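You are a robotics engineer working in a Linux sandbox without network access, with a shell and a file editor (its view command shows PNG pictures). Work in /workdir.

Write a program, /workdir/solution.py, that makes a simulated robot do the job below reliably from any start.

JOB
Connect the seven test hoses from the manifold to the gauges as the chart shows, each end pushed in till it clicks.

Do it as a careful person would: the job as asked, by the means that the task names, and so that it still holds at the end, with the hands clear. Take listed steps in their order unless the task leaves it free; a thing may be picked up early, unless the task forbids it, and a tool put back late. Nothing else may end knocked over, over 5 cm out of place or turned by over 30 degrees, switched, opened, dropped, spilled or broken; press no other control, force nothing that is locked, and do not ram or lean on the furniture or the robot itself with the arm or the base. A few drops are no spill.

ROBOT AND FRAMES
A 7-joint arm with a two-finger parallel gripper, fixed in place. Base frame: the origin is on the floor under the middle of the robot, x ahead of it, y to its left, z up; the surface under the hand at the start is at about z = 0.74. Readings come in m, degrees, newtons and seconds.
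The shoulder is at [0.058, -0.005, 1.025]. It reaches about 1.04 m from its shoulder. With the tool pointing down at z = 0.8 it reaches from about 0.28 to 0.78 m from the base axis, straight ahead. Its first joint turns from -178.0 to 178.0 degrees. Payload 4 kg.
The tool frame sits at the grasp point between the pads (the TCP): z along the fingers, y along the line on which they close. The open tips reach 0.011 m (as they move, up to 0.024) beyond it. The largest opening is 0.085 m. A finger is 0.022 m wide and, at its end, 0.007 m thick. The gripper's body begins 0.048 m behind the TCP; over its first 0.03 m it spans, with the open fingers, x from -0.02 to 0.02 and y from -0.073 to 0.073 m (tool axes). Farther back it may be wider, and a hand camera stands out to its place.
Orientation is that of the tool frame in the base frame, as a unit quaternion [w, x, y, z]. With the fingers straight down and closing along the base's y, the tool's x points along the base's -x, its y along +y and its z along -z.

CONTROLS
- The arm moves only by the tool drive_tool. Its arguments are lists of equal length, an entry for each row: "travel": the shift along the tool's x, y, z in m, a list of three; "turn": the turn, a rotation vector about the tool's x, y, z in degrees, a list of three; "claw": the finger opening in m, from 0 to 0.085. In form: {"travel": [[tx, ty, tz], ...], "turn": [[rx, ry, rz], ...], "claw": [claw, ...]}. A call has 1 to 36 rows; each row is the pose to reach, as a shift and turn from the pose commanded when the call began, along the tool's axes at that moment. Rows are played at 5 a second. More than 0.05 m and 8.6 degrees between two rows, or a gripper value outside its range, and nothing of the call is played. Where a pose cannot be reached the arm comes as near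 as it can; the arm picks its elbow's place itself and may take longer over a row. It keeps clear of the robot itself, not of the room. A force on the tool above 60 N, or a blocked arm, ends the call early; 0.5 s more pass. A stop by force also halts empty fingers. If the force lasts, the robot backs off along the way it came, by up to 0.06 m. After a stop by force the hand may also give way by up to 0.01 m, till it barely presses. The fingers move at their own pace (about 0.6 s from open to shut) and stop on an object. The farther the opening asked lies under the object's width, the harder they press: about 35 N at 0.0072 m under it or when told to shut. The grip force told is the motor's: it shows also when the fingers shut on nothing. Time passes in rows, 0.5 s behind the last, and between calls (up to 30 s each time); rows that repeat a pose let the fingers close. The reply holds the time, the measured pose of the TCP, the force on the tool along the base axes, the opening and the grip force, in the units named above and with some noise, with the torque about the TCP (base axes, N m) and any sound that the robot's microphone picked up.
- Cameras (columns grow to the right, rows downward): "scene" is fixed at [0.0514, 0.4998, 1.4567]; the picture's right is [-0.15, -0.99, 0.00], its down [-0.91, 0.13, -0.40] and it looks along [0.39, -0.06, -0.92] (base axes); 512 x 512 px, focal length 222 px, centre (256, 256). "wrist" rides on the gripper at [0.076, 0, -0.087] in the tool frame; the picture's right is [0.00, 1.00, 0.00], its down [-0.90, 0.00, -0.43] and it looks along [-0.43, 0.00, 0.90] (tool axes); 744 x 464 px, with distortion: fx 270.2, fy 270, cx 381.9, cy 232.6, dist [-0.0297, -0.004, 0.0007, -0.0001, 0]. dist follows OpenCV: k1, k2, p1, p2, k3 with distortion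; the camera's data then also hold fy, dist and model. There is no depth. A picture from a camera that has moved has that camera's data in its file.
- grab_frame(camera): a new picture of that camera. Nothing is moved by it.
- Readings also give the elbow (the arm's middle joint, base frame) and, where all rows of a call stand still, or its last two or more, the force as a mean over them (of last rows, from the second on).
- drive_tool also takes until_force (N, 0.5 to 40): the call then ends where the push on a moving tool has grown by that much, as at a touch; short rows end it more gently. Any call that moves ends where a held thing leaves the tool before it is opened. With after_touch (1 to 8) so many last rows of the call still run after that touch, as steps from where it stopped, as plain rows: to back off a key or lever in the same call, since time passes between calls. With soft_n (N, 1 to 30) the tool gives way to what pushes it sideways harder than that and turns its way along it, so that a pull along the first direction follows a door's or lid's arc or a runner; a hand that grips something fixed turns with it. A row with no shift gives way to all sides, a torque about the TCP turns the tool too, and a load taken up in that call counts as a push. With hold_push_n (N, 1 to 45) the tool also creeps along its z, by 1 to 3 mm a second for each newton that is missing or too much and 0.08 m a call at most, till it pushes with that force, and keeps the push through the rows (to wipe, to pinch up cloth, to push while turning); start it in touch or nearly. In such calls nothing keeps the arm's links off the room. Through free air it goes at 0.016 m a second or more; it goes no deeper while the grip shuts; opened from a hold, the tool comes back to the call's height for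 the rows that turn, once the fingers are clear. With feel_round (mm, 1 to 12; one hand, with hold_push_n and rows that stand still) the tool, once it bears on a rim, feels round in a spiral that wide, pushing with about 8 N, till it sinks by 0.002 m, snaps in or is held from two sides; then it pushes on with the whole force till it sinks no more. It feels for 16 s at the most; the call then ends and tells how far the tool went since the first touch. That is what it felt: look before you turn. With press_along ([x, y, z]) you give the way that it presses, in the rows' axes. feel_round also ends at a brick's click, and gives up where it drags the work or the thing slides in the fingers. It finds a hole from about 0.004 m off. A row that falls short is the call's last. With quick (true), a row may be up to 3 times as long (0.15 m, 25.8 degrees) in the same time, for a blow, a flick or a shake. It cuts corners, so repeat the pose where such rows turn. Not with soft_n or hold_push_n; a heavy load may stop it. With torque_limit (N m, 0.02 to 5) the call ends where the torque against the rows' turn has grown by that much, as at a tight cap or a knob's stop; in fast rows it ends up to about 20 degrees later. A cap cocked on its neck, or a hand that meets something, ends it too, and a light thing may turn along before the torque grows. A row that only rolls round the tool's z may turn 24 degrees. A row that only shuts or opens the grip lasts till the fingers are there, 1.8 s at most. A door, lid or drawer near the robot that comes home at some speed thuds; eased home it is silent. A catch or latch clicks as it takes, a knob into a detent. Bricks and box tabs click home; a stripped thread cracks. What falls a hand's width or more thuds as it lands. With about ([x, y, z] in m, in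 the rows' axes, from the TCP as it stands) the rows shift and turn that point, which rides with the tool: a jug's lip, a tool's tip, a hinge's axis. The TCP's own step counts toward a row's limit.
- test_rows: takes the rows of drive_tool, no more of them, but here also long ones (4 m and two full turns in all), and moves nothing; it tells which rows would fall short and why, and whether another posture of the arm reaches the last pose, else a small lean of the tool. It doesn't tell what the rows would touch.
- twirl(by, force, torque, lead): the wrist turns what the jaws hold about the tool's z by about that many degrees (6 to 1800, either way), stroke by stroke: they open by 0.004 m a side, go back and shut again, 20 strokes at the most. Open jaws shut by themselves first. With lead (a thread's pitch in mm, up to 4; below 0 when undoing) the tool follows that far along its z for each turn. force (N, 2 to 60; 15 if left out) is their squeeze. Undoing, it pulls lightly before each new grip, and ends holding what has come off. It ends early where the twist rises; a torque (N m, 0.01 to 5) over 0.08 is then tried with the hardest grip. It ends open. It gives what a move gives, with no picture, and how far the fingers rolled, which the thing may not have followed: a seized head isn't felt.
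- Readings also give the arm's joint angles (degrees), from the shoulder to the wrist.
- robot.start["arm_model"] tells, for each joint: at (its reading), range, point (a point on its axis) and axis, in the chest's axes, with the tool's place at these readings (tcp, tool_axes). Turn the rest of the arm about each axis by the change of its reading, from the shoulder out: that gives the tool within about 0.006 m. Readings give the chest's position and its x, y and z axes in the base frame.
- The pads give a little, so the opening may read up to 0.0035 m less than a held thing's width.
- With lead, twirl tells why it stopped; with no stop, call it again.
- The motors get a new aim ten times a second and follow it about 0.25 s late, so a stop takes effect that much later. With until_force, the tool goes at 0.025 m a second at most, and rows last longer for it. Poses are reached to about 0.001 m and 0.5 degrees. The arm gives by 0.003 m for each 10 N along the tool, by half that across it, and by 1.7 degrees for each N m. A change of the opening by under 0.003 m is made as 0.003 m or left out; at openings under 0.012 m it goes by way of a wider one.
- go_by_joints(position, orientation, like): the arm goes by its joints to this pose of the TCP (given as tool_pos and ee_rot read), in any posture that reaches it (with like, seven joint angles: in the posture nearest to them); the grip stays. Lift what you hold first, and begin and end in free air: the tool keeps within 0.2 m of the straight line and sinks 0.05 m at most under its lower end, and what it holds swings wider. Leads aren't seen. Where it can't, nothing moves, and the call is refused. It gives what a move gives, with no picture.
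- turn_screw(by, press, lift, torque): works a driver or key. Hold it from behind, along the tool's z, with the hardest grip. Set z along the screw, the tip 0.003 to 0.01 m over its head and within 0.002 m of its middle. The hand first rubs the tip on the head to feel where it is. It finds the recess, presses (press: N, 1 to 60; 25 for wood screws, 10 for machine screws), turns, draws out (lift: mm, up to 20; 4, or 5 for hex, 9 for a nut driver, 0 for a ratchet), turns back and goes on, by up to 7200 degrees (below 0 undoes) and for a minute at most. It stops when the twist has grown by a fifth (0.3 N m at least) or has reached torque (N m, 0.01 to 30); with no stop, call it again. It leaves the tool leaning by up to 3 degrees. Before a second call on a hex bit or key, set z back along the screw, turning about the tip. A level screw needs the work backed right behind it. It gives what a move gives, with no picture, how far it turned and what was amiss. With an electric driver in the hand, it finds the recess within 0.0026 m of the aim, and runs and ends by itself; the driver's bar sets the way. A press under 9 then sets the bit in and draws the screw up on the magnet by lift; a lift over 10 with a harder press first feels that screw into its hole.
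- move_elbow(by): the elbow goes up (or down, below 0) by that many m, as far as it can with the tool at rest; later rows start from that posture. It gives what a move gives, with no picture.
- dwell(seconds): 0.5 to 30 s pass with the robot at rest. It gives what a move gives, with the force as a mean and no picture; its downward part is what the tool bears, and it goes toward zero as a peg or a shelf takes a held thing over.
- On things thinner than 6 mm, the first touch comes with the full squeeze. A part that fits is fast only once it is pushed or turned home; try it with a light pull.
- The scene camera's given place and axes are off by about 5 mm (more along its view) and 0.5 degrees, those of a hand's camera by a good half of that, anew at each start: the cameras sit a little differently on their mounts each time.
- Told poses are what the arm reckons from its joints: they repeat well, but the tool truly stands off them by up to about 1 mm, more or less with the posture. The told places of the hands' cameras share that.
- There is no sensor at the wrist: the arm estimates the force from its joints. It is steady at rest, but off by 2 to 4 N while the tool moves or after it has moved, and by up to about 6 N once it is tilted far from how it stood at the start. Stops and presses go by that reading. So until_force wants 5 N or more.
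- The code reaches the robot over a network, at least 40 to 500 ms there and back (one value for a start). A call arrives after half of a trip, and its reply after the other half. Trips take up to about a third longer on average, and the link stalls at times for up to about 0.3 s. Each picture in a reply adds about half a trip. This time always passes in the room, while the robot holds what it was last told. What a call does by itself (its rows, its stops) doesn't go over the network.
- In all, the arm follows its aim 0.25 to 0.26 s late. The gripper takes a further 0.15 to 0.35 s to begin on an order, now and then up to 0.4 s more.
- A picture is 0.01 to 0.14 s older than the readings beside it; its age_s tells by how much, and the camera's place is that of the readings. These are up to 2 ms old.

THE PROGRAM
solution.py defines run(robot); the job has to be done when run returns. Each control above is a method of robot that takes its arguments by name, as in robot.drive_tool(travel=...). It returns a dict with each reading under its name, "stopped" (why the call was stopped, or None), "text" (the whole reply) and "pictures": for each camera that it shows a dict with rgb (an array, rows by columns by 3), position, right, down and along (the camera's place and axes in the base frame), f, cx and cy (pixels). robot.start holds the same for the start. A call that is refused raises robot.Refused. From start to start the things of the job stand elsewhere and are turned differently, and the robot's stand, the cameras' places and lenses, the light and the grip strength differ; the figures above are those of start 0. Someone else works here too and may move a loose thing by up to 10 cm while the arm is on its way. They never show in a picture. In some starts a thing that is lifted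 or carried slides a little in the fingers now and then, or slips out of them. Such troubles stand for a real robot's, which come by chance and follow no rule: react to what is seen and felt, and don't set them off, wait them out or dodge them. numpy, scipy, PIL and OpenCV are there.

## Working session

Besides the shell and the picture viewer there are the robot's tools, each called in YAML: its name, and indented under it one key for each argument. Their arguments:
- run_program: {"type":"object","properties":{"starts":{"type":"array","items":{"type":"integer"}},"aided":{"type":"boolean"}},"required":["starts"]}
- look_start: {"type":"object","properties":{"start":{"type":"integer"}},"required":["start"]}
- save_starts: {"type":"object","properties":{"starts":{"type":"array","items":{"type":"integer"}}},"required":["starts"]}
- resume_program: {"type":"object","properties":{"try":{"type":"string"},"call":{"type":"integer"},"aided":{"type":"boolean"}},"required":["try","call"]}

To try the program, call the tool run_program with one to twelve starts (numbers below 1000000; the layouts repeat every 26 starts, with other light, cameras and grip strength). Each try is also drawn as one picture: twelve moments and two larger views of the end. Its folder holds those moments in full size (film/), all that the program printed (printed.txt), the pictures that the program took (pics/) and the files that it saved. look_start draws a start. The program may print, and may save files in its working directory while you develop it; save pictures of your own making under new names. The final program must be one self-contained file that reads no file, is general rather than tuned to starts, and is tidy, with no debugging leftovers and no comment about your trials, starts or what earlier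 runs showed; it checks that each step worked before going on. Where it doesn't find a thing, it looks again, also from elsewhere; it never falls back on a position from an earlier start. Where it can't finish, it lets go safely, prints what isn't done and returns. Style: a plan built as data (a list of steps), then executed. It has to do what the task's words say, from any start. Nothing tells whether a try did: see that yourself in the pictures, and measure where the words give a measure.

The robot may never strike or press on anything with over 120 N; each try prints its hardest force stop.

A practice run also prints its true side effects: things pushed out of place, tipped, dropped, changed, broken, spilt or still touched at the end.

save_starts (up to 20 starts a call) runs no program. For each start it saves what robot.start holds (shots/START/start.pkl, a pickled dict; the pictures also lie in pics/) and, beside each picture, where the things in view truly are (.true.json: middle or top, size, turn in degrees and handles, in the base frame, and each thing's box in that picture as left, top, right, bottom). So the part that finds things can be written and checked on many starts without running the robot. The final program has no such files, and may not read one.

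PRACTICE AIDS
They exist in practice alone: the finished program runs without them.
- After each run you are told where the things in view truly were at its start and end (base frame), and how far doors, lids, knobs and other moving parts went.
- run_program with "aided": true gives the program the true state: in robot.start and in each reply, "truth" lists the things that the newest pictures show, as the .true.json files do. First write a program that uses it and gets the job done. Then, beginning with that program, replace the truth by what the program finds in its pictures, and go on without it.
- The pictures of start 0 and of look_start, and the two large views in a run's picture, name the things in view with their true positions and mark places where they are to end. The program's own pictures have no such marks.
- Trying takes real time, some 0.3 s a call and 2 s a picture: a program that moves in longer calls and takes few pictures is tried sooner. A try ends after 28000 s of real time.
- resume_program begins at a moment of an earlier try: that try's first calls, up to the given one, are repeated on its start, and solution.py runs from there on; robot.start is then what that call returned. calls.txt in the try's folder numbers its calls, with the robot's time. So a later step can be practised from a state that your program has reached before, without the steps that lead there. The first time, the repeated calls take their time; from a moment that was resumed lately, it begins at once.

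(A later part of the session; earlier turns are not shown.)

run_program:
  starts: [82,84,85,87,89,91,95,96,99,101,102,103]

```text
start 82: the program ran to its end; ended at 2469 s after 1049 calls; force stops 0; side effects: none; picture: runs/041_start82/film.png
truly, at the start (base frame, m): red test hose middle [0.538, 0.251, 0.747]; red hose plug middle [0.47, 0.324, 0.747], turned 39.0 degrees; red hose plug middle [0.498, 0.353, 0.747], turned 119.0 degrees; blue test hose middle [0.007, 0.619, 0.743]; blue hose plug middle [0.05, 0.52, 0.747], turned 125.0 degrees; blue hose plug middle [0.083, 0.543, 0.747], turned -171.0 degrees; yellow test hose middle [0.724, 0.342, 0.743]; yellow hose plug middle [0.618, 0.363, 0.747], turned 162.0 degrees; yellow hose plug middle [0.633, 0.4, 0.747], turned 158.0 degrees; green test hose middle [0.214, 0.754, 0.743]; green hose plug middle [0.276, 0.665, 0.747], turned 139.0 degrees; green hose plug middle [0.304, 0.694, 0.747], turned 134.0 degrees; white test hose middle [0.529, 0.121, 0.743]; white hose plug middle [0.422, 0.132, 0.747], turned 168.0 degrees; white hose plug middle [0.433, 0.171, 0.747], turned 162.0 degrees; orange test hose middle [0.119, 0.528, 0.743]
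truly, at the end (base frame, m): red test hose middle [0.335, 0.483, 0.811]; red hose plug middle [0.385, 0.534, 0.795], turned 110.0 degrees; red hose plug middle [0.23, 0.505, 0.795], turned -156.0 degrees; blue test hose middle [0.34, 0.519, 0.868]; blue hose plug middle [0.322, 0.598, 0.795], turned 124.0 degrees; blue hose plug middle [0.261, 0.474, 0.795], turned -146.0 degrees; yellow test hose middle [0.381, 0.448, 0.795]; yellow hose plug middle [0.293, 0.442, 0.795], turned -63.0 degrees; yellow hose plug middle [0.449, 0.47, 0.795], turned 46.0 degrees; green test hose middle [0.319, 0.486, 0.845]; green hose plug middle [0.353, 0.566, 0.795], turned 66.0 degrees; green hose plug middle [0.325, 0.41, 0.795], turned -174.0 degrees; white test hose middle [0.444, 0.411, 0.857]; white hose plug middle [0.357, 0.378, 0.795], turned -4.0 degrees; white hose plug middle [0.513, 0.407, 0.795], turned -5.0 degrees; orange test hose middle [0.362, 0.439, 0.837]
seated 14 t 2468.6 calls 1049

start 84: the program ran to its end; ended at 2712 s after 1029 calls; force stops 0; side effects: none; picture: runs/041_start84/film.png
truly, at the start (base frame, m): red test hose middle [0.516, 0.271, 0.743]; red hose plug middle [0.411, 0.284, 0.747], turned 171.0 degrees; red hose plug middle [0.442, 0.309, 0.747], turned 86.0 degrees; blue test hose middle [0.131, 0.633, 0.743]; blue hose plug middle [0.195, 0.546, 0.747], turned 137.0 degrees; blue hose plug middle [0.222, 0.576, 0.747], turned 145.0 degrees; yellow test hose middle [0.752, 0.375, 0.743]; yellow hose plug middle [0.655, 0.423, 0.747], turned 147.0 degrees; yellow hose plug middle [0.679, 0.455, 0.747], turned 143.0 degrees; green test hose middle [0.215, 0.808, 0.745]; green hose plug middle [0.3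, 0.743, 0.747], turned 94.0 degrees; green hose plug middle [0.319, 0.779, 0.747], turned 93.0 degrees; white test hose middle [0.63, 0.174, 0.743]; white hose plug middle [0.531, 0.214, 0.747], turned 151.0 degrees; white hose plug middle [0.552, 0.248, 0.747], turned 135.0 degrees; orange test hose middle [0.192, 0.769, 0.745]
truly, at the end (base frame, m): red test hose middle [0.378, 0.635, 0.812]; red hose plug middle [0.456, 0.605, 0.795], turned 18.0 degrees; red hose plug middle [0.301, 0.577, 0.795], turned -45.0 degrees; blue test hose middle [0.364, 0.575, 0.862]; blue hose plug middle [0.392, 0.668, 0.795], turned 83.0 degrees; blue hose plug middle [0.332, 0.545, 0.795], turned -175.0 degrees; yellow test hose middle [0.474, 0.538, 0.818]; yellow hose plug middle [0.364, 0.513, 0.795], turned 61.0 degrees; yellow hose plug middle [0.52, 0.541, 0.795], turned -60.0 degrees; green test hose middle [0.458, 0.547, 0.845]; green hose plug middle [0.424, 0.637, 0.795], turned 106.0 degrees; green hose plug middle [0.396, 0.481, 0.795], turned -105.0 degrees; white test hose middle [0.507, 0.475, 0.889]; white hose plug middle [0.428, 0.449, 0.795], turned -46.0 degrees; white hose plug middle [0.583, 0.477, 0.795], turned -108.0 degrees; orange test hose middle [0.524, 0.497, 0.849]
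seated 14 t 2710.8 calls 1029

start 85: the program ran to its end; ended at 3982 s after 1845 calls; force stops 0; side effects: none; picture: runs/041_start85/film.png
truly, at the start (base frame, m): red test hose middle [0.599, 0.1, 0.743]; red hose plug middle [0.523, 0.177, 0.747], turned 120.0 degrees; red hose plug middle [0.556, 0.2, 0.747], turned 107.0 degrees; blue test hose middle [0.084, 0.594, 0.743]; blue hose plug middle [0.093, 0.486, 0.747], turned 111.0 degrees; blue hose plug middle [0.131, 0.498, 0.747], turned 115.0 degrees; yellow test hose middle [0.777, 0.313, 0.743]; yellow hose plug middle [0.67, 0.323, 0.747], turned 167.0 degrees; yellow hose plug middle [0.681, 0.361, 0.747], turned 164.0 degrees; green test hose middle [0.24, 0.778, 0.743]; green hose plug middle [0.26, 0.671, 0.747], turned 115.0 degrees; green hose plug middle [0.297, 0.686, 0.747], turned 110.0 degrees; white test hose middle [0.549, 0.049, 0.743]; white hose plug middle [0.451, 0.094, 0.747], turned 151.0 degrees; white hose plug middle [0.474, 0.126, 0.747], turned 141.0 degrees; orange test hose middle [0.101, 0.672, 0.745]
truly, at the end (base frame, m): red test hose middle [0.365, 0.443, 0.843]; red hose plug middle [0.42, 0.499, 0.795], turned 72.0 degrees; red hose plug middle [0.265, 0.47, 0.795], turned -147.0 degrees; blue test hose middle [0.322, 0.493, 0.811]; blue hose plug middle [0.296, 0.438, 0.795], turned 170.0 degrees; blue hose plug middle [0.357, 0.562, 0.795], turned 120.0 degrees; yellow test hose middle [0.41, 0.454, 0.826]; yellow hose plug middle [0.484, 0.435, 0.795], turned 155.0 degrees; yellow hose plug middle [0.329, 0.407, 0.795], turned 91.0 degrees; green test hose middle [0.357, 0.455, 0.824]; green hose plug middle [0.36, 0.375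, 0.795], turned -166.0 degrees; green hose plug middle [0.389, 0.53, 0.795], turned 172.0 degrees; white test hose middle [0.485, 0.401, 0.845]; white hose plug middle [0.393, 0.343, 0.796], turned -55.0 degrees; white hose plug middle [0.548, 0.371, 0.795], turned -1.0 degrees; orange test hose middle [0.418, 0.398, 0.817]
seated 13 t 3981.9 calls 1845

start 87: the program ran to its end; ended at 2917 s after 1062 calls; force stops 0; side effects: none; picture: runs/041_start87/film.png
truly, at the start (base frame, m): red test hose middle [0.453, 0.135, 0.743]; red hose plug middle [0.347, 0.155, 0.747], turned 150.0 degrees; red hose plug middle [0.361, 0.192, 0.747], turned 146.0 degrees; blue test hose middle [0.17, 0.541, 0.743]; blue hose plug middle [0.255, 0.474, 0.747], turned 152.0 degrees; blue hose plug middle [0.273, 0.509, 0.747], turned 160.0 degrees; yellow test hose middle [0.739, 0.24, 0.743]; yellow hose plug middle [0.631, 0.249, 0.747], turned 168.0 degrees; yellow hose plug middle [0.642, 0.288, 0.747], turned 164.0 degrees; green test hose middle [0.168, 0.702, 0.743]; green hose plug middle [0.208, 0.601, 0.747], turned 126.0 degrees; green hose plug middle [0.241, 0.623, 0.747], turned 121.0 degrees; white test hose middle [0.486, -0.026, 0.743]; white hose plug middle [0.44, 0.071, 0.747], turned 80.0 degrees; white hose plug middle [0.478, 0.081, 0.748], turned 105.0 degrees; orange test hose middle [0.059, 0.559, 0.743]
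truly, at the end (base frame, m): red test hose middle [0.327, 0.406, 0.842]; red hose plug middle [0.23, 0.435, 0.795], turned 26.0 degrees; red hose plug middle [0.385, 0.463, 0.795], turned -148.0 degrees; blue test hose middle [0.277, 0.467, 0.814]; blue hose plug middle [0.321, 0.526, 0.795], turned -31.0 degrees; blue hose plug middle [0.261, 0.403, 0.795], turned 20.0 degrees; yellow test hose middle [0.396, 0.343, 0.823]; yellow hose plug middle [0.293, 0.371, 0.795], turned 14.0 degrees; yellow hose plug middle [0.449, 0.4, 0.795], turned -79.0 degrees; green test hose middle [0.388, 0.42, 0.84]; green hose plug middle [0.353, 0.495, 0.795], turned 113.0 degrees; green hose plug middle [0.325, 0.339, 0.795], turned -86.0 degrees; white test hose middle [0.433, 0.287, 0.832]; white hose plug middle [0.358, 0.308, 0.795], turned -43.0 degrees; white hose plug middle [0.512, 0.336, 0.795], turned -134.0 degrees; orange test hose middle [0.367, 0.361, 0.823]
seated 14 t 2916.5 calls 1062

start 89: the program ran to its end; ended at 2793 s after 1216 calls; force stops 0; side effects: none; picture: runs/041_start89/film.png
truly, at the start (base frame, m): red test hose middle [0.575, 0.229, 0.743]; red hose plug middle [0.476, 0.273, 0.747], turned 150.0 degrees; red hose plug middle [0.511, 0.293, 0.747], turned 95.0 degrees; blue test hose middle [0.152, 0.681, 0.743]; blue hose plug middle [0.19, 0.58, 0.747], turned 121.0 degrees; blue hose plug middle [0.224, 0.6, 0.747], turned 129.0 degrees; yellow test hose middle [0.83, 0.349, 0.743]; yellow hose plug middle [0.728, 0.386, 0.747], turned 153.0 degrees; yellow hose plug middle [0.749, 0.42, 0.747], turned 149.0 degrees; green test hose middle [0.24, 0.77, 0.745]; green hose plug middle [0.334, 0.716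, 0.747], turned 72.0 degrees; green hose plug middle [0.344, 0.746, 0.747], turned 82.0 degrees; white test hose middle [0.602, 0.112, 0.743]; white hose plug middle [0.531, 0.193, 0.747], turned 125.0 degrees; white hose plug middle [0.565, 0.213, 0.747], turned 104.0 degrees; orange test hose middle [0.197, 0.723, 0.743]
truly, at the end (base frame, m): red test hose middle [0.411, 0.57, 0.813]; red hose plug middle [0.491, 0.569, 0.795], turned 0.0 degrees; red hose plug middle [0.336, 0.541, 0.795], turned 26.0 degrees; blue test hose middle [0.382, 0.577, 0.873]; blue hose plug middle [0.427, 0.633, 0.795], turned 63.0 degrees; blue hose plug middle [0.368, 0.509, 0.795], turned -53.0 degrees; yellow test hose middle [0.503, 0.449, 0.825]; yellow hose plug middle [0.4, 0.478, 0.796], turned 32.0 degrees; yellow hose plug middle [0.555, 0.506, 0.795], turned -51.0 degrees; green test hose middle [0.473, 0.516, 0.87]; green hose plug middle [0.431, 0.446, 0.795], turned 133.0 degrees; green hose plug middle [0.459, 0.601, 0.795], turned 131.0 degrees; white test hose middle [0.54, 0.405, 0.834]; white hose plug middle [0.463, 0.414, 0.796], turned -55.0 degrees; white hose plug middle [0.619, 0.442, 0.795], turned 46.0 degrees; orange test hose middle [0.491, 0.463, 0.886]
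seated 14 t 2792.3 calls 1216

start 91: the program ran to its end; ended at 1806 s after 738 calls; force stops 0; side effects: none; picture: runs/041_start91/film.png
truly, at the start (base frame, m): red test hose middle [0.572, 0.091, 0.743]; red hose plug middle [0.477, 0.142, 0.747], turned 137.0 degrees; red hose plug middle [0.503, 0.173, 0.747], turned 131.0 degrees; blue test hose middle [0.101, 0.501, 0.743]; blue hose plug middle [0.139, 0.4, 0.747], turned 122.0 degrees; blue hose plug middle [0.173, 0.421, 0.747], turned 130.0 degrees; yellow test hose middle [0.706, 0.177, 0.743]; yellow hose plug middle [0.637, 0.26, 0.747], turned 123.0 degrees; yellow hose plug middle [0.672, 0.28, 0.747], turned 119.0 degrees; green test hose middle [0.254, 0.714, 0.743]; green hose plug middle [0.265, 0.606, 0.747], turned 110.0 degrees; green hose plug middle [0.303, 0.618, 0.747], turned 105.0 degrees; white test hose middle [0.4, 0.101, 0.743]; white hose plug middle [0.338, 0.188, 0.747], turned 120.0 degrees; white hose plug middle [0.374, 0.205, 0.747], turned 111.0 degrees; orange test hose middle [0.13, 0.595, 0.743]
truly, at the end (base frame, m): red test hose middle [0.33, 0.407, 0.841]; red hose plug middle [0.23, 0.435, 0.795], turned 34.0 degrees; red hose plug middle [0.385, 0.464, 0.795], turned -107.0 degrees; blue test hose middle [0.306, 0.429, 0.85]; blue hose plug middle [0.261, 0.403, 0.795], turned -164.0 degrees; blue hose plug middle [0.322, 0.527, 0.795], turned 116.0 degrees; yellow test hose middle [0.396, 0.363, 0.878]; yellow hose plug middle [0.294, 0.371, 0.795], turned 14.0 degrees; yellow hose plug middle [0.449, 0.4, 0.795], turned -57.0 degrees; green test hose middle [0.308, 0.417, 0.858]; green hose plug middle [0.354, 0.495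, 0.795], turned -37.0 degrees; green hose plug middle [0.325, 0.34, 0.795], turned -166.0 degrees; white test hose middle [0.429, 0.343, 0.881]; white hose plug middle [0.357, 0.308, 0.795], turned -56.0 degrees; white hose plug middle [0.512, 0.336, 0.795], turned -38.0 degrees; orange test hose middle [0.452, 0.354, 0.85]
seated 14 t 1805.4 calls 738

start 95: the program ran to its end; ended at 3383 s after 1251 calls; force stops 0; side effects: none; picture: runs/041_start95/film.png
truly, at the start (base frame, m): red test hose middle [0.023, -0.476, 0.743]; red hose plug middle [0.13, -0.49, 0.747], turned -45.0 degrees; red hose plug middle [0.118, -0.528, 0.747], turned -26.0 degrees; blue test hose middle [0.72, -0.476, 0.743]; blue hose plug middle [0.642, -0.401, 0.747], turned -33.0 degrees; blue hose plug middle [0.62, -0.435, 0.747], turned -25.0 degrees; yellow test hose middle [0.043, -0.671, 0.743]; yellow hose plug middle [0.15, -0.681, 0.748], turned -15.0 degrees; yellow hose plug middle [0.139, -0.719, 0.747], turned -15.0 degrees; green test hose middle [0.682, -0.711, 0.743]; green hose plug middle [0.576, -0.731, 0.747], turned 25.0 degrees; green hose plug middle [0.591, -0.768, 0.747], turned 20.0 degrees; white test hose middle [0.122, -0.453, 0.748]; white hose plug middle [0.221, -0.416, 0.747], turned -3.0 degrees; white hose plug middle [0.229, -0.455, 0.747], turned 11.0 degrees; orange test hose middle [0.605, -0.544, 0.743]
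truly, at the end (base frame, m): red test hose middle [0.438, -0.595, 0.844]; red hose plug middle [0.494, -0.521, 0.795], turned -143.0 degrees; red hose plug middle [0.404, -0.65, 0.795], turned 112.0 degrees; blue test hose middle [0.44, -0.618, 0.824]; blue hose plug middle [0.495, -0.65, 0.795], turned -30.0 degrees; blue hose plug middle [0.45, -0.521, 0.795], turned 57.0 degrees; yellow test hose middle [0.407, -0.614, 0.82]; yellow hose plug middle [0.405, -0.521, 0.796], turned -150.0 degrees; yellow hose plug middle [0.315, -0.65, 0.795], turned 64.0 degrees; green test hose middle [0.401, -0.596, 0.821]; green hose plug middle [0.45, -0.65, 0.795], turned -163.0 degrees; green hose plug middle [0.36, -0.52, 0.795], turned -133.0 degrees; white test hose middle [0.242, -0.569, 0.816]; white hose plug middle [0.315, -0.52, 0.795], turned 177.0 degrees; white hose plug middle [0.225, -0.65, 0.795], turned -53.0 degrees; orange test hose middle [0.29, -0.61, 0.876]
seated 14 t 3382.3 calls 1251

start 96: the program ran to its end; ended at 2599 s after 990 calls; force stops 0; side effects: none; picture: runs/041_start96/film.png
truly, at the start (base frame, m): red test hose middle [0.689, 0.129, 0.745]; red hose plug middle [0.597, 0.184, 0.747], turned -150.0 degrees; red hose plug middle [0.62, 0.213, 0.747], turned -154.0 degrees; blue test hose middle [0.151, 0.566, 0.743]; blue hose plug middle [0.187, 0.465, 0.747], turned 120.0 degrees; blue hose plug middle [0.222, 0.485, 0.747], turned 128.0 degrees; yellow test hose middle [0.751, 0.258, 0.743]; yellow hose plug middle [0.677, 0.337, 0.747], turned 124.0 degrees; yellow hose plug middle [0.711, 0.358, 0.747], turned 124.0 degrees; green test hose middle [0.232, 0.752, 0.743]; green hose plug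 middle [0.27, 0.651, 0.747], turned 93.0 degrees; green hose plug middle [0.304, 0.672, 0.747], turned 120.0 degrees; white test hose middle [0.551, 0.063, 0.743]; white hose plug middle [0.483, 0.147, 0.747], turned 123.0 degrees; white hose plug middle [0.518, 0.166, 0.747], turned 115.0 degrees; orange test hose middle [0.258, 0.618, 0.743]
truly, at the end (base frame, m): red test hose middle [0.424, 0.456, 0.818]; red hose plug middle [0.336, 0.471, 0.795], turned -52.0 degrees; red hose plug middle [0.491, 0.499, 0.795], turned 47.0 degrees; blue test hose middle [0.393, 0.516, 0.806]; blue hose plug middle [0.368, 0.438, 0.795], turned -174.0 degrees; blue hose plug middle [0.428, 0.562, 0.795], turned -12.0 degrees; yellow test hose middle [0.472, 0.414, 0.827]; yellow hose plug middle [0.399, 0.407, 0.795], turned 29.0 degrees; yellow hose plug middle [0.555, 0.435, 0.795], turned 76.0 degrees; green test hose middle [0.411, 0.456, 0.826]; green hose plug middle [0.46, 0.53, 0.795], turned 5.0 degrees; green hose plug middle [0.431, 0.376, 0.795], turned 161.0 degrees; white test hose middle [0.542, 0.402, 0.848]; white hose plug middle [0.463, 0.343, 0.795], turned 3.0 degrees; white hose plug middle [0.619, 0.372, 0.795], turned -11.0 degrees; orange test hose middle [0.457, 0.395, 0.841]
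seated 14 t 2598.9 calls 990

start 99: the program ran to its end; ended at 2241 s after 904 calls; force stops 0; side effects: none; picture: runs/041_start99/film.png
truly, at the start (base frame, m): red test hose middle [0.416, 0.224, 0.745]; red hose plug middle [0.322, 0.271, 0.747], turned -152.0 degrees; red hose plug middle [0.342, 0.309, 0.747], turned -170.0 degrees; blue test hose middle [0.05, 0.556, 0.743]; blue hose plug middle [0.132, 0.487, 0.747], turned 151.0 degrees; blue hose plug middle [0.152, 0.522, 0.747], turned 159.0 degrees; yellow test hose middle [0.683, 0.358, 0.743]; yellow hose plug middle [0.581, 0.394, 0.747], turned 153.0 degrees; yellow hose plug middle [0.601, 0.428, 0.747], turned 150.0 degrees; green test hose middle [0.209, 0.783, 0.743]; green hose plug middle [0.214, 0.675, 0.747], turned 107.0 degrees; green hose plug middle [0.253, 0.685, 0.747], turned 102.0 degrees; white test hose middle [0.472, 0.18, 0.743]; white hose plug middle [0.396, 0.252, 0.747], turned 54.0 degrees; white hose plug middle [0.423, 0.277, 0.747], turned 109.0 degrees; orange test hose middle [0.068, 0.68, 0.743]
truly, at the end (base frame, m): red test hose middle [0.297, 0.514, 0.837]; red hose plug middle [0.194, 0.541, 0.795], turned 45.0 degrees; red hose plug middle [0.35, 0.569, 0.795], turned -87.0 degrees; blue test hose middle [0.301, 0.563, 0.837]; blue hose plug middle [0.226, 0.509, 0.795], turned -166.0 degrees; blue hose plug middle [0.286, 0.633, 0.795], turned 159.0 degrees; yellow test hose middle [0.366, 0.458, 0.822]; yellow hose plug middle [0.258, 0.477, 0.795], turned 3.0 degrees; yellow hose plug middle [0.414, 0.506, 0.795], turned -7.0 degrees; green test hose middle [0.342, 0.522, 0.868]; green hose plug middle [0.29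, 0.446, 0.795], turned 76.0 degrees; green hose plug middle [0.318, 0.601, 0.795], turned -55.0 degrees; white test hose middle [0.396, 0.468, 0.855]; white hose plug middle [0.322, 0.414, 0.795], turned 15.0 degrees; white hose plug middle [0.477, 0.442, 0.795], turned 45.0 degrees; orange test hose middle [0.342, 0.474, 0.813]
seated 14 t 2241.0 calls 904

start 101: the program ran to its end; ended at 2447 s after 982 calls; force stops 0; side effects: none; picture: runs/041_start101/film.png
truly, at the start (base frame, m): red test hose middle [0.547, 0.182, 0.743]; red hose plug middle [0.443, 0.216, 0.747], turned 148.0 degrees; red hose plug middle [0.465, 0.25, 0.747], turned 146.0 degrees; blue test hose middle [0.13, 0.571, 0.743]; blue hose plug middle [0.175, 0.473, 0.747], turned 126.0 degrees; blue hose plug middle [0.208, 0.497, 0.747], turned 157.0 degrees; yellow test hose middle [0.806, 0.276, 0.743]; yellow hose plug middle [0.706, 0.317, 0.747], turned 150.0 degrees; yellow hose plug middle [0.728, 0.35, 0.747], turned 147.0 degrees; green test hose middle [0.339, 0.708, 0.743]; green hose plug middle [0.356, 0.601, 0.747], turned 113.0 degrees; green hose plug middle [0.394, 0.615, 0.747], turned 109.0 degrees; white test hose middle [0.61, 0.021, 0.743]; white hose plug middle [0.543, 0.105, 0.747], turned 124.0 degrees; white hose plug middle [0.578, 0.124, 0.747], turned 103.0 degrees; orange test hose middle [0.22, 0.526, 0.752]
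truly, at the end (base frame, m): red test hose middle [0.434, 0.442, 0.842]; red hose plug middle [0.336, 0.47, 0.795], turned 23.0 degrees; red hose plug middle [0.491, 0.499, 0.795], turned -127.0 degrees; blue test hose middle [0.421, 0.463, 0.853]; blue hose plug middle [0.368, 0.439, 0.795], turned 164.0 degrees; blue hose plug middle [0.428, 0.562, 0.795], turned 122.0 degrees; yellow test hose middle [0.472, 0.45, 0.816]; yellow hose plug middle [0.4, 0.407, 0.795], turned -73.0 degrees; yellow hose plug middle [0.555, 0.435, 0.795], turned -174.0 degrees; green test hose middle [0.417, 0.448, 0.859]; green hose plug middle [0.46, 0.53, 0.795], turned 12.0 degrees; green hose plug middle [0.431, 0.375, 0.795], turned -167.0 degrees; white test hose middle [0.541, 0.387, 0.874]; white hose plug middle [0.463, 0.343, 0.795], turned -33.0 degrees; white hose plug middle [0.618, 0.371, 0.795], turned -3.0 degrees; orange test hose middle [0.515, 0.4, 0.877]
seated 14 t 2446.4 calls 982

start 102: the program ran to its end; ended at 2627 s after 1234 calls; force stops 0; side effects: none; picture: runs/041_start102/film.png
truly, at the start (base frame, m): red test hose middle [0.282, -0.591, 0.745]; red hose plug middle [0.348, -0.506, 0.748], turned -137.0 degrees; red hose plug middle [0.375, -0.534, 0.748], turned -140.0 degrees; blue test hose middle [0.661, -0.168, 0.743]; blue hose plug middle [0.555, -0.188, 0.747], turned 22.0 degrees; blue hose plug middle [0.57, -0.225, 0.747], turned 30.0 degrees; yellow test hose middle [0.359, -0.696, 0.743]; yellow hose plug middle [0.456, -0.648, 0.747], turned 19.0 degrees; yellow hose plug middle [0.467, -0.686, 0.747], turned 16.0 degrees; green test hose middle [0.856, -0.251, 0.743]; green hose plug middle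 [0.754, -0.286, 0.747], turned 33.0 degrees; green hose plug middle [0.774, -0.321, 0.747], turned 28.0 degrees; white test hose middle [0.16, -0.492, 0.743]; white hose plug middle [0.256, -0.443, 0.747], turned 15.0 degrees; white hose plug middle [0.267, -0.482, 0.747], turned -37.0 degrees; orange test hose middle [0.805, -0.168, 0.743]
truly, at the end (base frame, m): red test hose middle [0.641, -0.356, 0.814]; red hose plug middle [0.612, -0.265, 0.795], turned -8.0 degrees; red hose plug middle [0.64, -0.421, 0.795], turned 139.0 degrees; blue test hose middle [0.614, -0.365, 0.844]; blue hose plug middle [0.58, -0.297, 0.795], turned 101.0 degrees; blue hose plug middle [0.704, -0.357, 0.795], turned 106.0 degrees; yellow test hose middle [0.53, -0.431, 0.869]; yellow hose plug middle [0.548, -0.329, 0.795], turned -60.0 degrees; yellow hose plug middle [0.577, -0.484, 0.795], turned -148.0 degrees; green test hose middle [0.603, -0.335, 0.86]; green hose plug middle [0.671, -0.388, 0.796], turned -35.0 degrees; green hose plug middle [0.517, -0.36, 0.795], turned 172.0 degrees; white test hose middle [0.542, -0.463, 0.855]; white hose plug middle [0.485, -0.393, 0.795], turned -146.0 degrees; white hose plug middle [0.512, -0.548, 0.795], turned -90.0 degrees; orange test hose middle [0.531, -0.488, 0.852]
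seated 14 t 2627.1 calls 1234

start 103: the program ran to its end; ended at 2253 s after 855 calls; force stops 0; side effects: none; picture: runs/041_start103/film.png
truly, at the start (base frame, m): red test hose middle [0.4, -0.177, 0.743]; red hose plug middle [0.321, -0.101, 0.747], turned 121.0 degrees; red hose plug middle [0.355, -0.079, 0.747], turned 126.0 degrees; blue test hose middle [0.302, 0.424, 0.743]; blue hose plug middle [0.307, 0.316, 0.747], turned 104.0 degrees; blue hose plug middle [0.346, 0.326, 0.747], turned 112.0 degrees; yellow test hose middle [0.564, -0.203, 0.743]; yellow hose plug middle [0.646, -0.134, 0.747], turned 36.0 degrees; yellow hose plug middle [0.663, -0.161, 0.747], turned 16.0 degrees; green test hose middle [0.566, 0.405, 0.743]; green hose plug middle [0.552, 0.298, 0.747], turned 97.0 degrees; green hose plug middle [0.592, 0.301, 0.747], turned 92.0 degrees; white test hose middle [0.273, -0.31, 0.743]; white hose plug middle [0.288, -0.204, 0.747], turned 63.0 degrees; white hose plug middle [0.326, -0.217, 0.747], turned 59.0 degrees; orange test hose middle [0.471, 0.406, 0.743]
truly, at the end (base frame, m): red test hose middle [0.472, 0.104, 0.829]; red hose plug middle [0.42, 0.195, 0.795], turned -21.0 degrees; red hose plug middle [0.55, 0.105, 0.795], turned -155.0 degrees; blue test hose middle [0.508, 0.118, 0.837]; blue hose plug middle [0.55, 0.194, 0.795], turned 65.0 degrees; blue hose plug middle [0.42, 0.15, 0.795], turned 159.0 degrees; yellow test hose middle [0.466, 0.011, 0.841]; yellow hose plug middle [0.42, 0.105, 0.795], turned -35.0 degrees; yellow hose plug middle [0.55, 0.015, 0.795], turned -133.0 degrees; green test hose middle [0.476, 0.073, 0.847]; green hose plug middle [0.42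, 0.06, 0.795], turned 140.0 degrees; green hose plug middle [0.55, 0.15, 0.795], turned 124.0 degrees; white test hose middle [0.481, -0.052, 0.802]; white hose plug middle [0.42, 0.015, 0.795], turned -90.0 degrees; white hose plug middle [0.55, -0.075, 0.795], turned 73.0 degrees; orange test hose middle [0.515, -0.019, 0.865]
seated 14 t 2252.5 calls 855
```

```bash
cd /workdir; for d in runs/041_start*; do echo "== $d"; tail -3 $d/printed.txt | cut -c1-200; grep PRINT $d/log.txt | cut -c1-140 | uniq -c | head -20; grep doubtful_plugs $d/log.txt | tail -1 | cut -c1-200; done
```

```text
== runs/041_start101
seated 14 t 2446.4 calls 982
      1 PRINT plug in both ends of the yellow hose: the fingers did not get hold of the yellow hose
      2 PRINT plug in both ends of the orange hose: the plug did not find port PILOT
      1 PRINT plug in both ends of the orange hose: there is no place to lay a hose down
< 979 doubtful_plugs 2.1s ['E', 'INLET', 'G', 'RETURN', 'C', 'TOOL', 'F', 'PILOT', 'A', 'RELIEF', 'D', 'LOW', 'B', 'HIGH'][]
== runs/041_start102
seated 14 t 2627.1 calls 1234
      1 PRINT plug in one end of the black hose: the black hose was not found
      1 PRINT plug in one end of the black hose: the fingers did not get hold of the black hose
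      2 PRINT plug in one end of the black hose: the black hose was not found
      2 PRINT plug in one end of the red hose: the fingers came down on something
      1 PRINT plug in both ends of the green hose: the fingers came down on something
< 1231 doubtful_plugs 1.9s ['E', 'INLET', 'G', 'RETURN', 'C', 'TOOL', 'F', 'PILOT', 'A', 'RELIEF', 'D', 'LOW', 'B', 'HIGH'][]
== runs/041_start103
seated 14 t 2252.5 calls 855
      1 PRINT plug in one end of the red hose: the hand was stopped
< 852 doubtful_plugs 1.8s ['E', 'INLET', 'G', 'RETURN', 'C', 'TOOL', 'F', 'PILOT', 'A', 'RELIEF', 'D', 'LOW', 'B', 'HIGH'][]
== runs/041_start82
seated 14 t 2468.6 calls 1049
      1 PRINT plug in one end of the orange hose: the hand was stopped
      2 PRINT plug in one end of the red hose: the fingers came down on something
      1 PRINT plug in one end of the red hose: the fingers did not get hold of the red hose
      2 PRINT plug in one end of the red hose: the fingers came down on something
      1 PRINT plug in both ends of the white hose: the fingers came down on something
< 1046 doubtful_plugs 1.9s ['C', 'TOOL', 'F', 'PILOT', 'A', 'RELIEF', 'RETURN', 'G', 'E', 'INLET', 'D', 'LOW', 'B', 'HIGH'][]
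== runs/041_start84
seated 14 t 2710.8 calls 1029
      1 PRINT plug in one end of the blue hose: the plug did not find port B
< 1025 doubtful_plugs 1.9s ['E', 'INLET', 'G', 'RETURN', 'C', 'TOOL', 'F', 'PILOT', 'A', 'RELIEF', 'D', 'LOW', 'B', 'HIGH'][]
== runs/041_start85
seated 13 t 3981.9 calls 1845
      1 PRINT plug in both ends of the black hose: the black plug is no longer where it was
      3 PRINT plug in both ends of the black hose: the fingers did not get hold of the black hose
      4 PRINT plug in both ends of the black hose: the plug did not find port RETURN
      2 PRINT plug in both ends of the yellow hose: the plug did not find port TOOL
      1 PRINT plug in both ends of the yellow hose: the hand was stopped
      1 PRINT plug in both ends of the orange hose: the plug did not find port PILOT
== runs/041_start87
seated 14 t 2916.5 calls 1062
      1 PRINT plug in both ends of the black hose: the fingers did not get hold of the black hose
      2 PRINT plug in one end of the orange hose: the plug did not find port F
< 1059 doubtful_plugs 1.8s ['E', 'INLET', 'G', 'RETURN', 'C', 'TOOL', 'F', 'PILOT', 'A', 'RELIEF', 'D', 'LOW', 'B', 'HIGH'][]
== runs/041_start89
seated 14 t 2792.3 calls 1216
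      1 PRINT plug in one end of the yellow hose: a hose is caught on something
      1 PRINT plug in one end of the orange hose: the plug is not in port F
      1 PRINT plug in both ends of the blue hose: the blue plug is no longer where it was
      1 PRINT plug in both ends of the blue hose: the hand was stopped
      1 PRINT plug in both ends of the blue hose: there is no place to lay a hose down
< 1213 doubtful_plugs 2.1s ['E', 'INLET', 'G', 'RETURN', 'C', 'TOOL', 'F', 'PILOT', 'A', 'RELIEF', 'D', 'LOW', 'B', 'HIGH'][]
== runs/041_start91
seated 14 t 1805.4 calls 738
< 735 doubtful_plugs 1.8s ['RETURN', 'G', 'E', 'INLET', 'C', 'TOOL', 'F', 'PILOT', 'A', 'RELIEF', 'D', 'LOW', 'B', 'HIGH'][]
== runs/041_start95
seated 14 t 3382.3 calls 1251
      1 PRINT plug in both ends of the white hose: the hand was stopped
      1 PRINT plug in both ends of the black hose: the fingers came down on something
      1 PRINT plug in both ends of the black hose: the fingers did not get hold of the black hose
      1 PRINT plug in one end of the orange hose: the arm was stopped on its way
      1 PRINT plug in both ends of the yellow hose: the hand was stopped
      1 PRINT plug in both ends of the red hose: a hose is caught on something
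      1 PRINT plug in both ends of the red hose: the fingers did not get hold of the red hose
      1 PRINT plug in both ends of the green hose: the hand was stopped
< 1162 doubtful_plugs 1.8s ['E', 'INLET', 'G', 'RETURN', 'C', 'TOOL', 'F', 'PILOT', 'A', 'RELIEF', 'D', 'LOW', 'B', 'HIGH']['C', 'A']
== runs/041_start96
seated 14 t 2598.9 calls 990
      1 PRINT plug in both ends of the yellow hose: the fingers did not get hold of the yellow hose
      1 PRINT plug in one end of the black hose: the hand was stopped
      1 PRINT plug in one end of the black hose: the plug did not find port G
      1 PRINT plug in both ends of the black hose: the fingers did not get hold of the black hose
      1 PRINT plug in both ends of the black hose: the hand was stopped
      2 PRINT plug in both ends of the black hose: there is no place to lay a hose down
      1 PRINT plug in both ends of the black hose: the fingers did not get hold of the black hose
      1 PRINT plug in both ends of the blue hose: the hand was stopped
< 987 doubtful_plugs 2.0s ['A', 'RELIEF', 'D', 'LOW', 'F', 'PILOT', 'C', 'TOOL', 'G', 'RETURN', 'E', 'INLET', 'B', 'HIGH'][]
== runs/041_start99
seated 14 t 2241.0 calls 904
      1 PRINT plug in both ends of the yellow hose: the fingers did not get hold of the yellow hose
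      1 PRINT plug in both ends of the yellow hose: the fingers came down on something
      1 PRINT plug in both ends of the yellow hose: the fingers did not get hold of the yellow hose
      1 PRINT plug in both ends of the white hose: the fingers did not get hold of the white hose
      1 PRINT plug in both ends of the blue hose: the hand was stopped
< 901 doubtful_plugs 1.8s ['RETURN', 'G', 'C', 'TOOL', 'F', 'PILOT', 'A', 'RELIEF', 'E', 'INLET', 'D', 'LOW', 'B', 'HIGH'][]
```

```bash
cd /workdir; ls runs/041_start85 runs/041_start82; wc -l src/*
```

```text
runs/041_start82:
calls.txt
film
film.png
log.pkl
log.txt
pics
printed.txt
solution.py

runs/041_start85:
calls.txt
film
film.png
log.pkl
log.txt
pics
printed.txt
solution.py
   131 src/a_base.py
   222 src/b_arm.py
    86 src/c_picture.py
   116 src/d_bench.py
   262 src/e1_hose.py
    52 src/e2_grasp.py
   146 src/f_room.py
   137 src/g_motion.py
   186 src/h_finder.py
   393 src/i_hands.py
   289 src/j_plugger.py
   154 src/k_job.py
  2174 total
```

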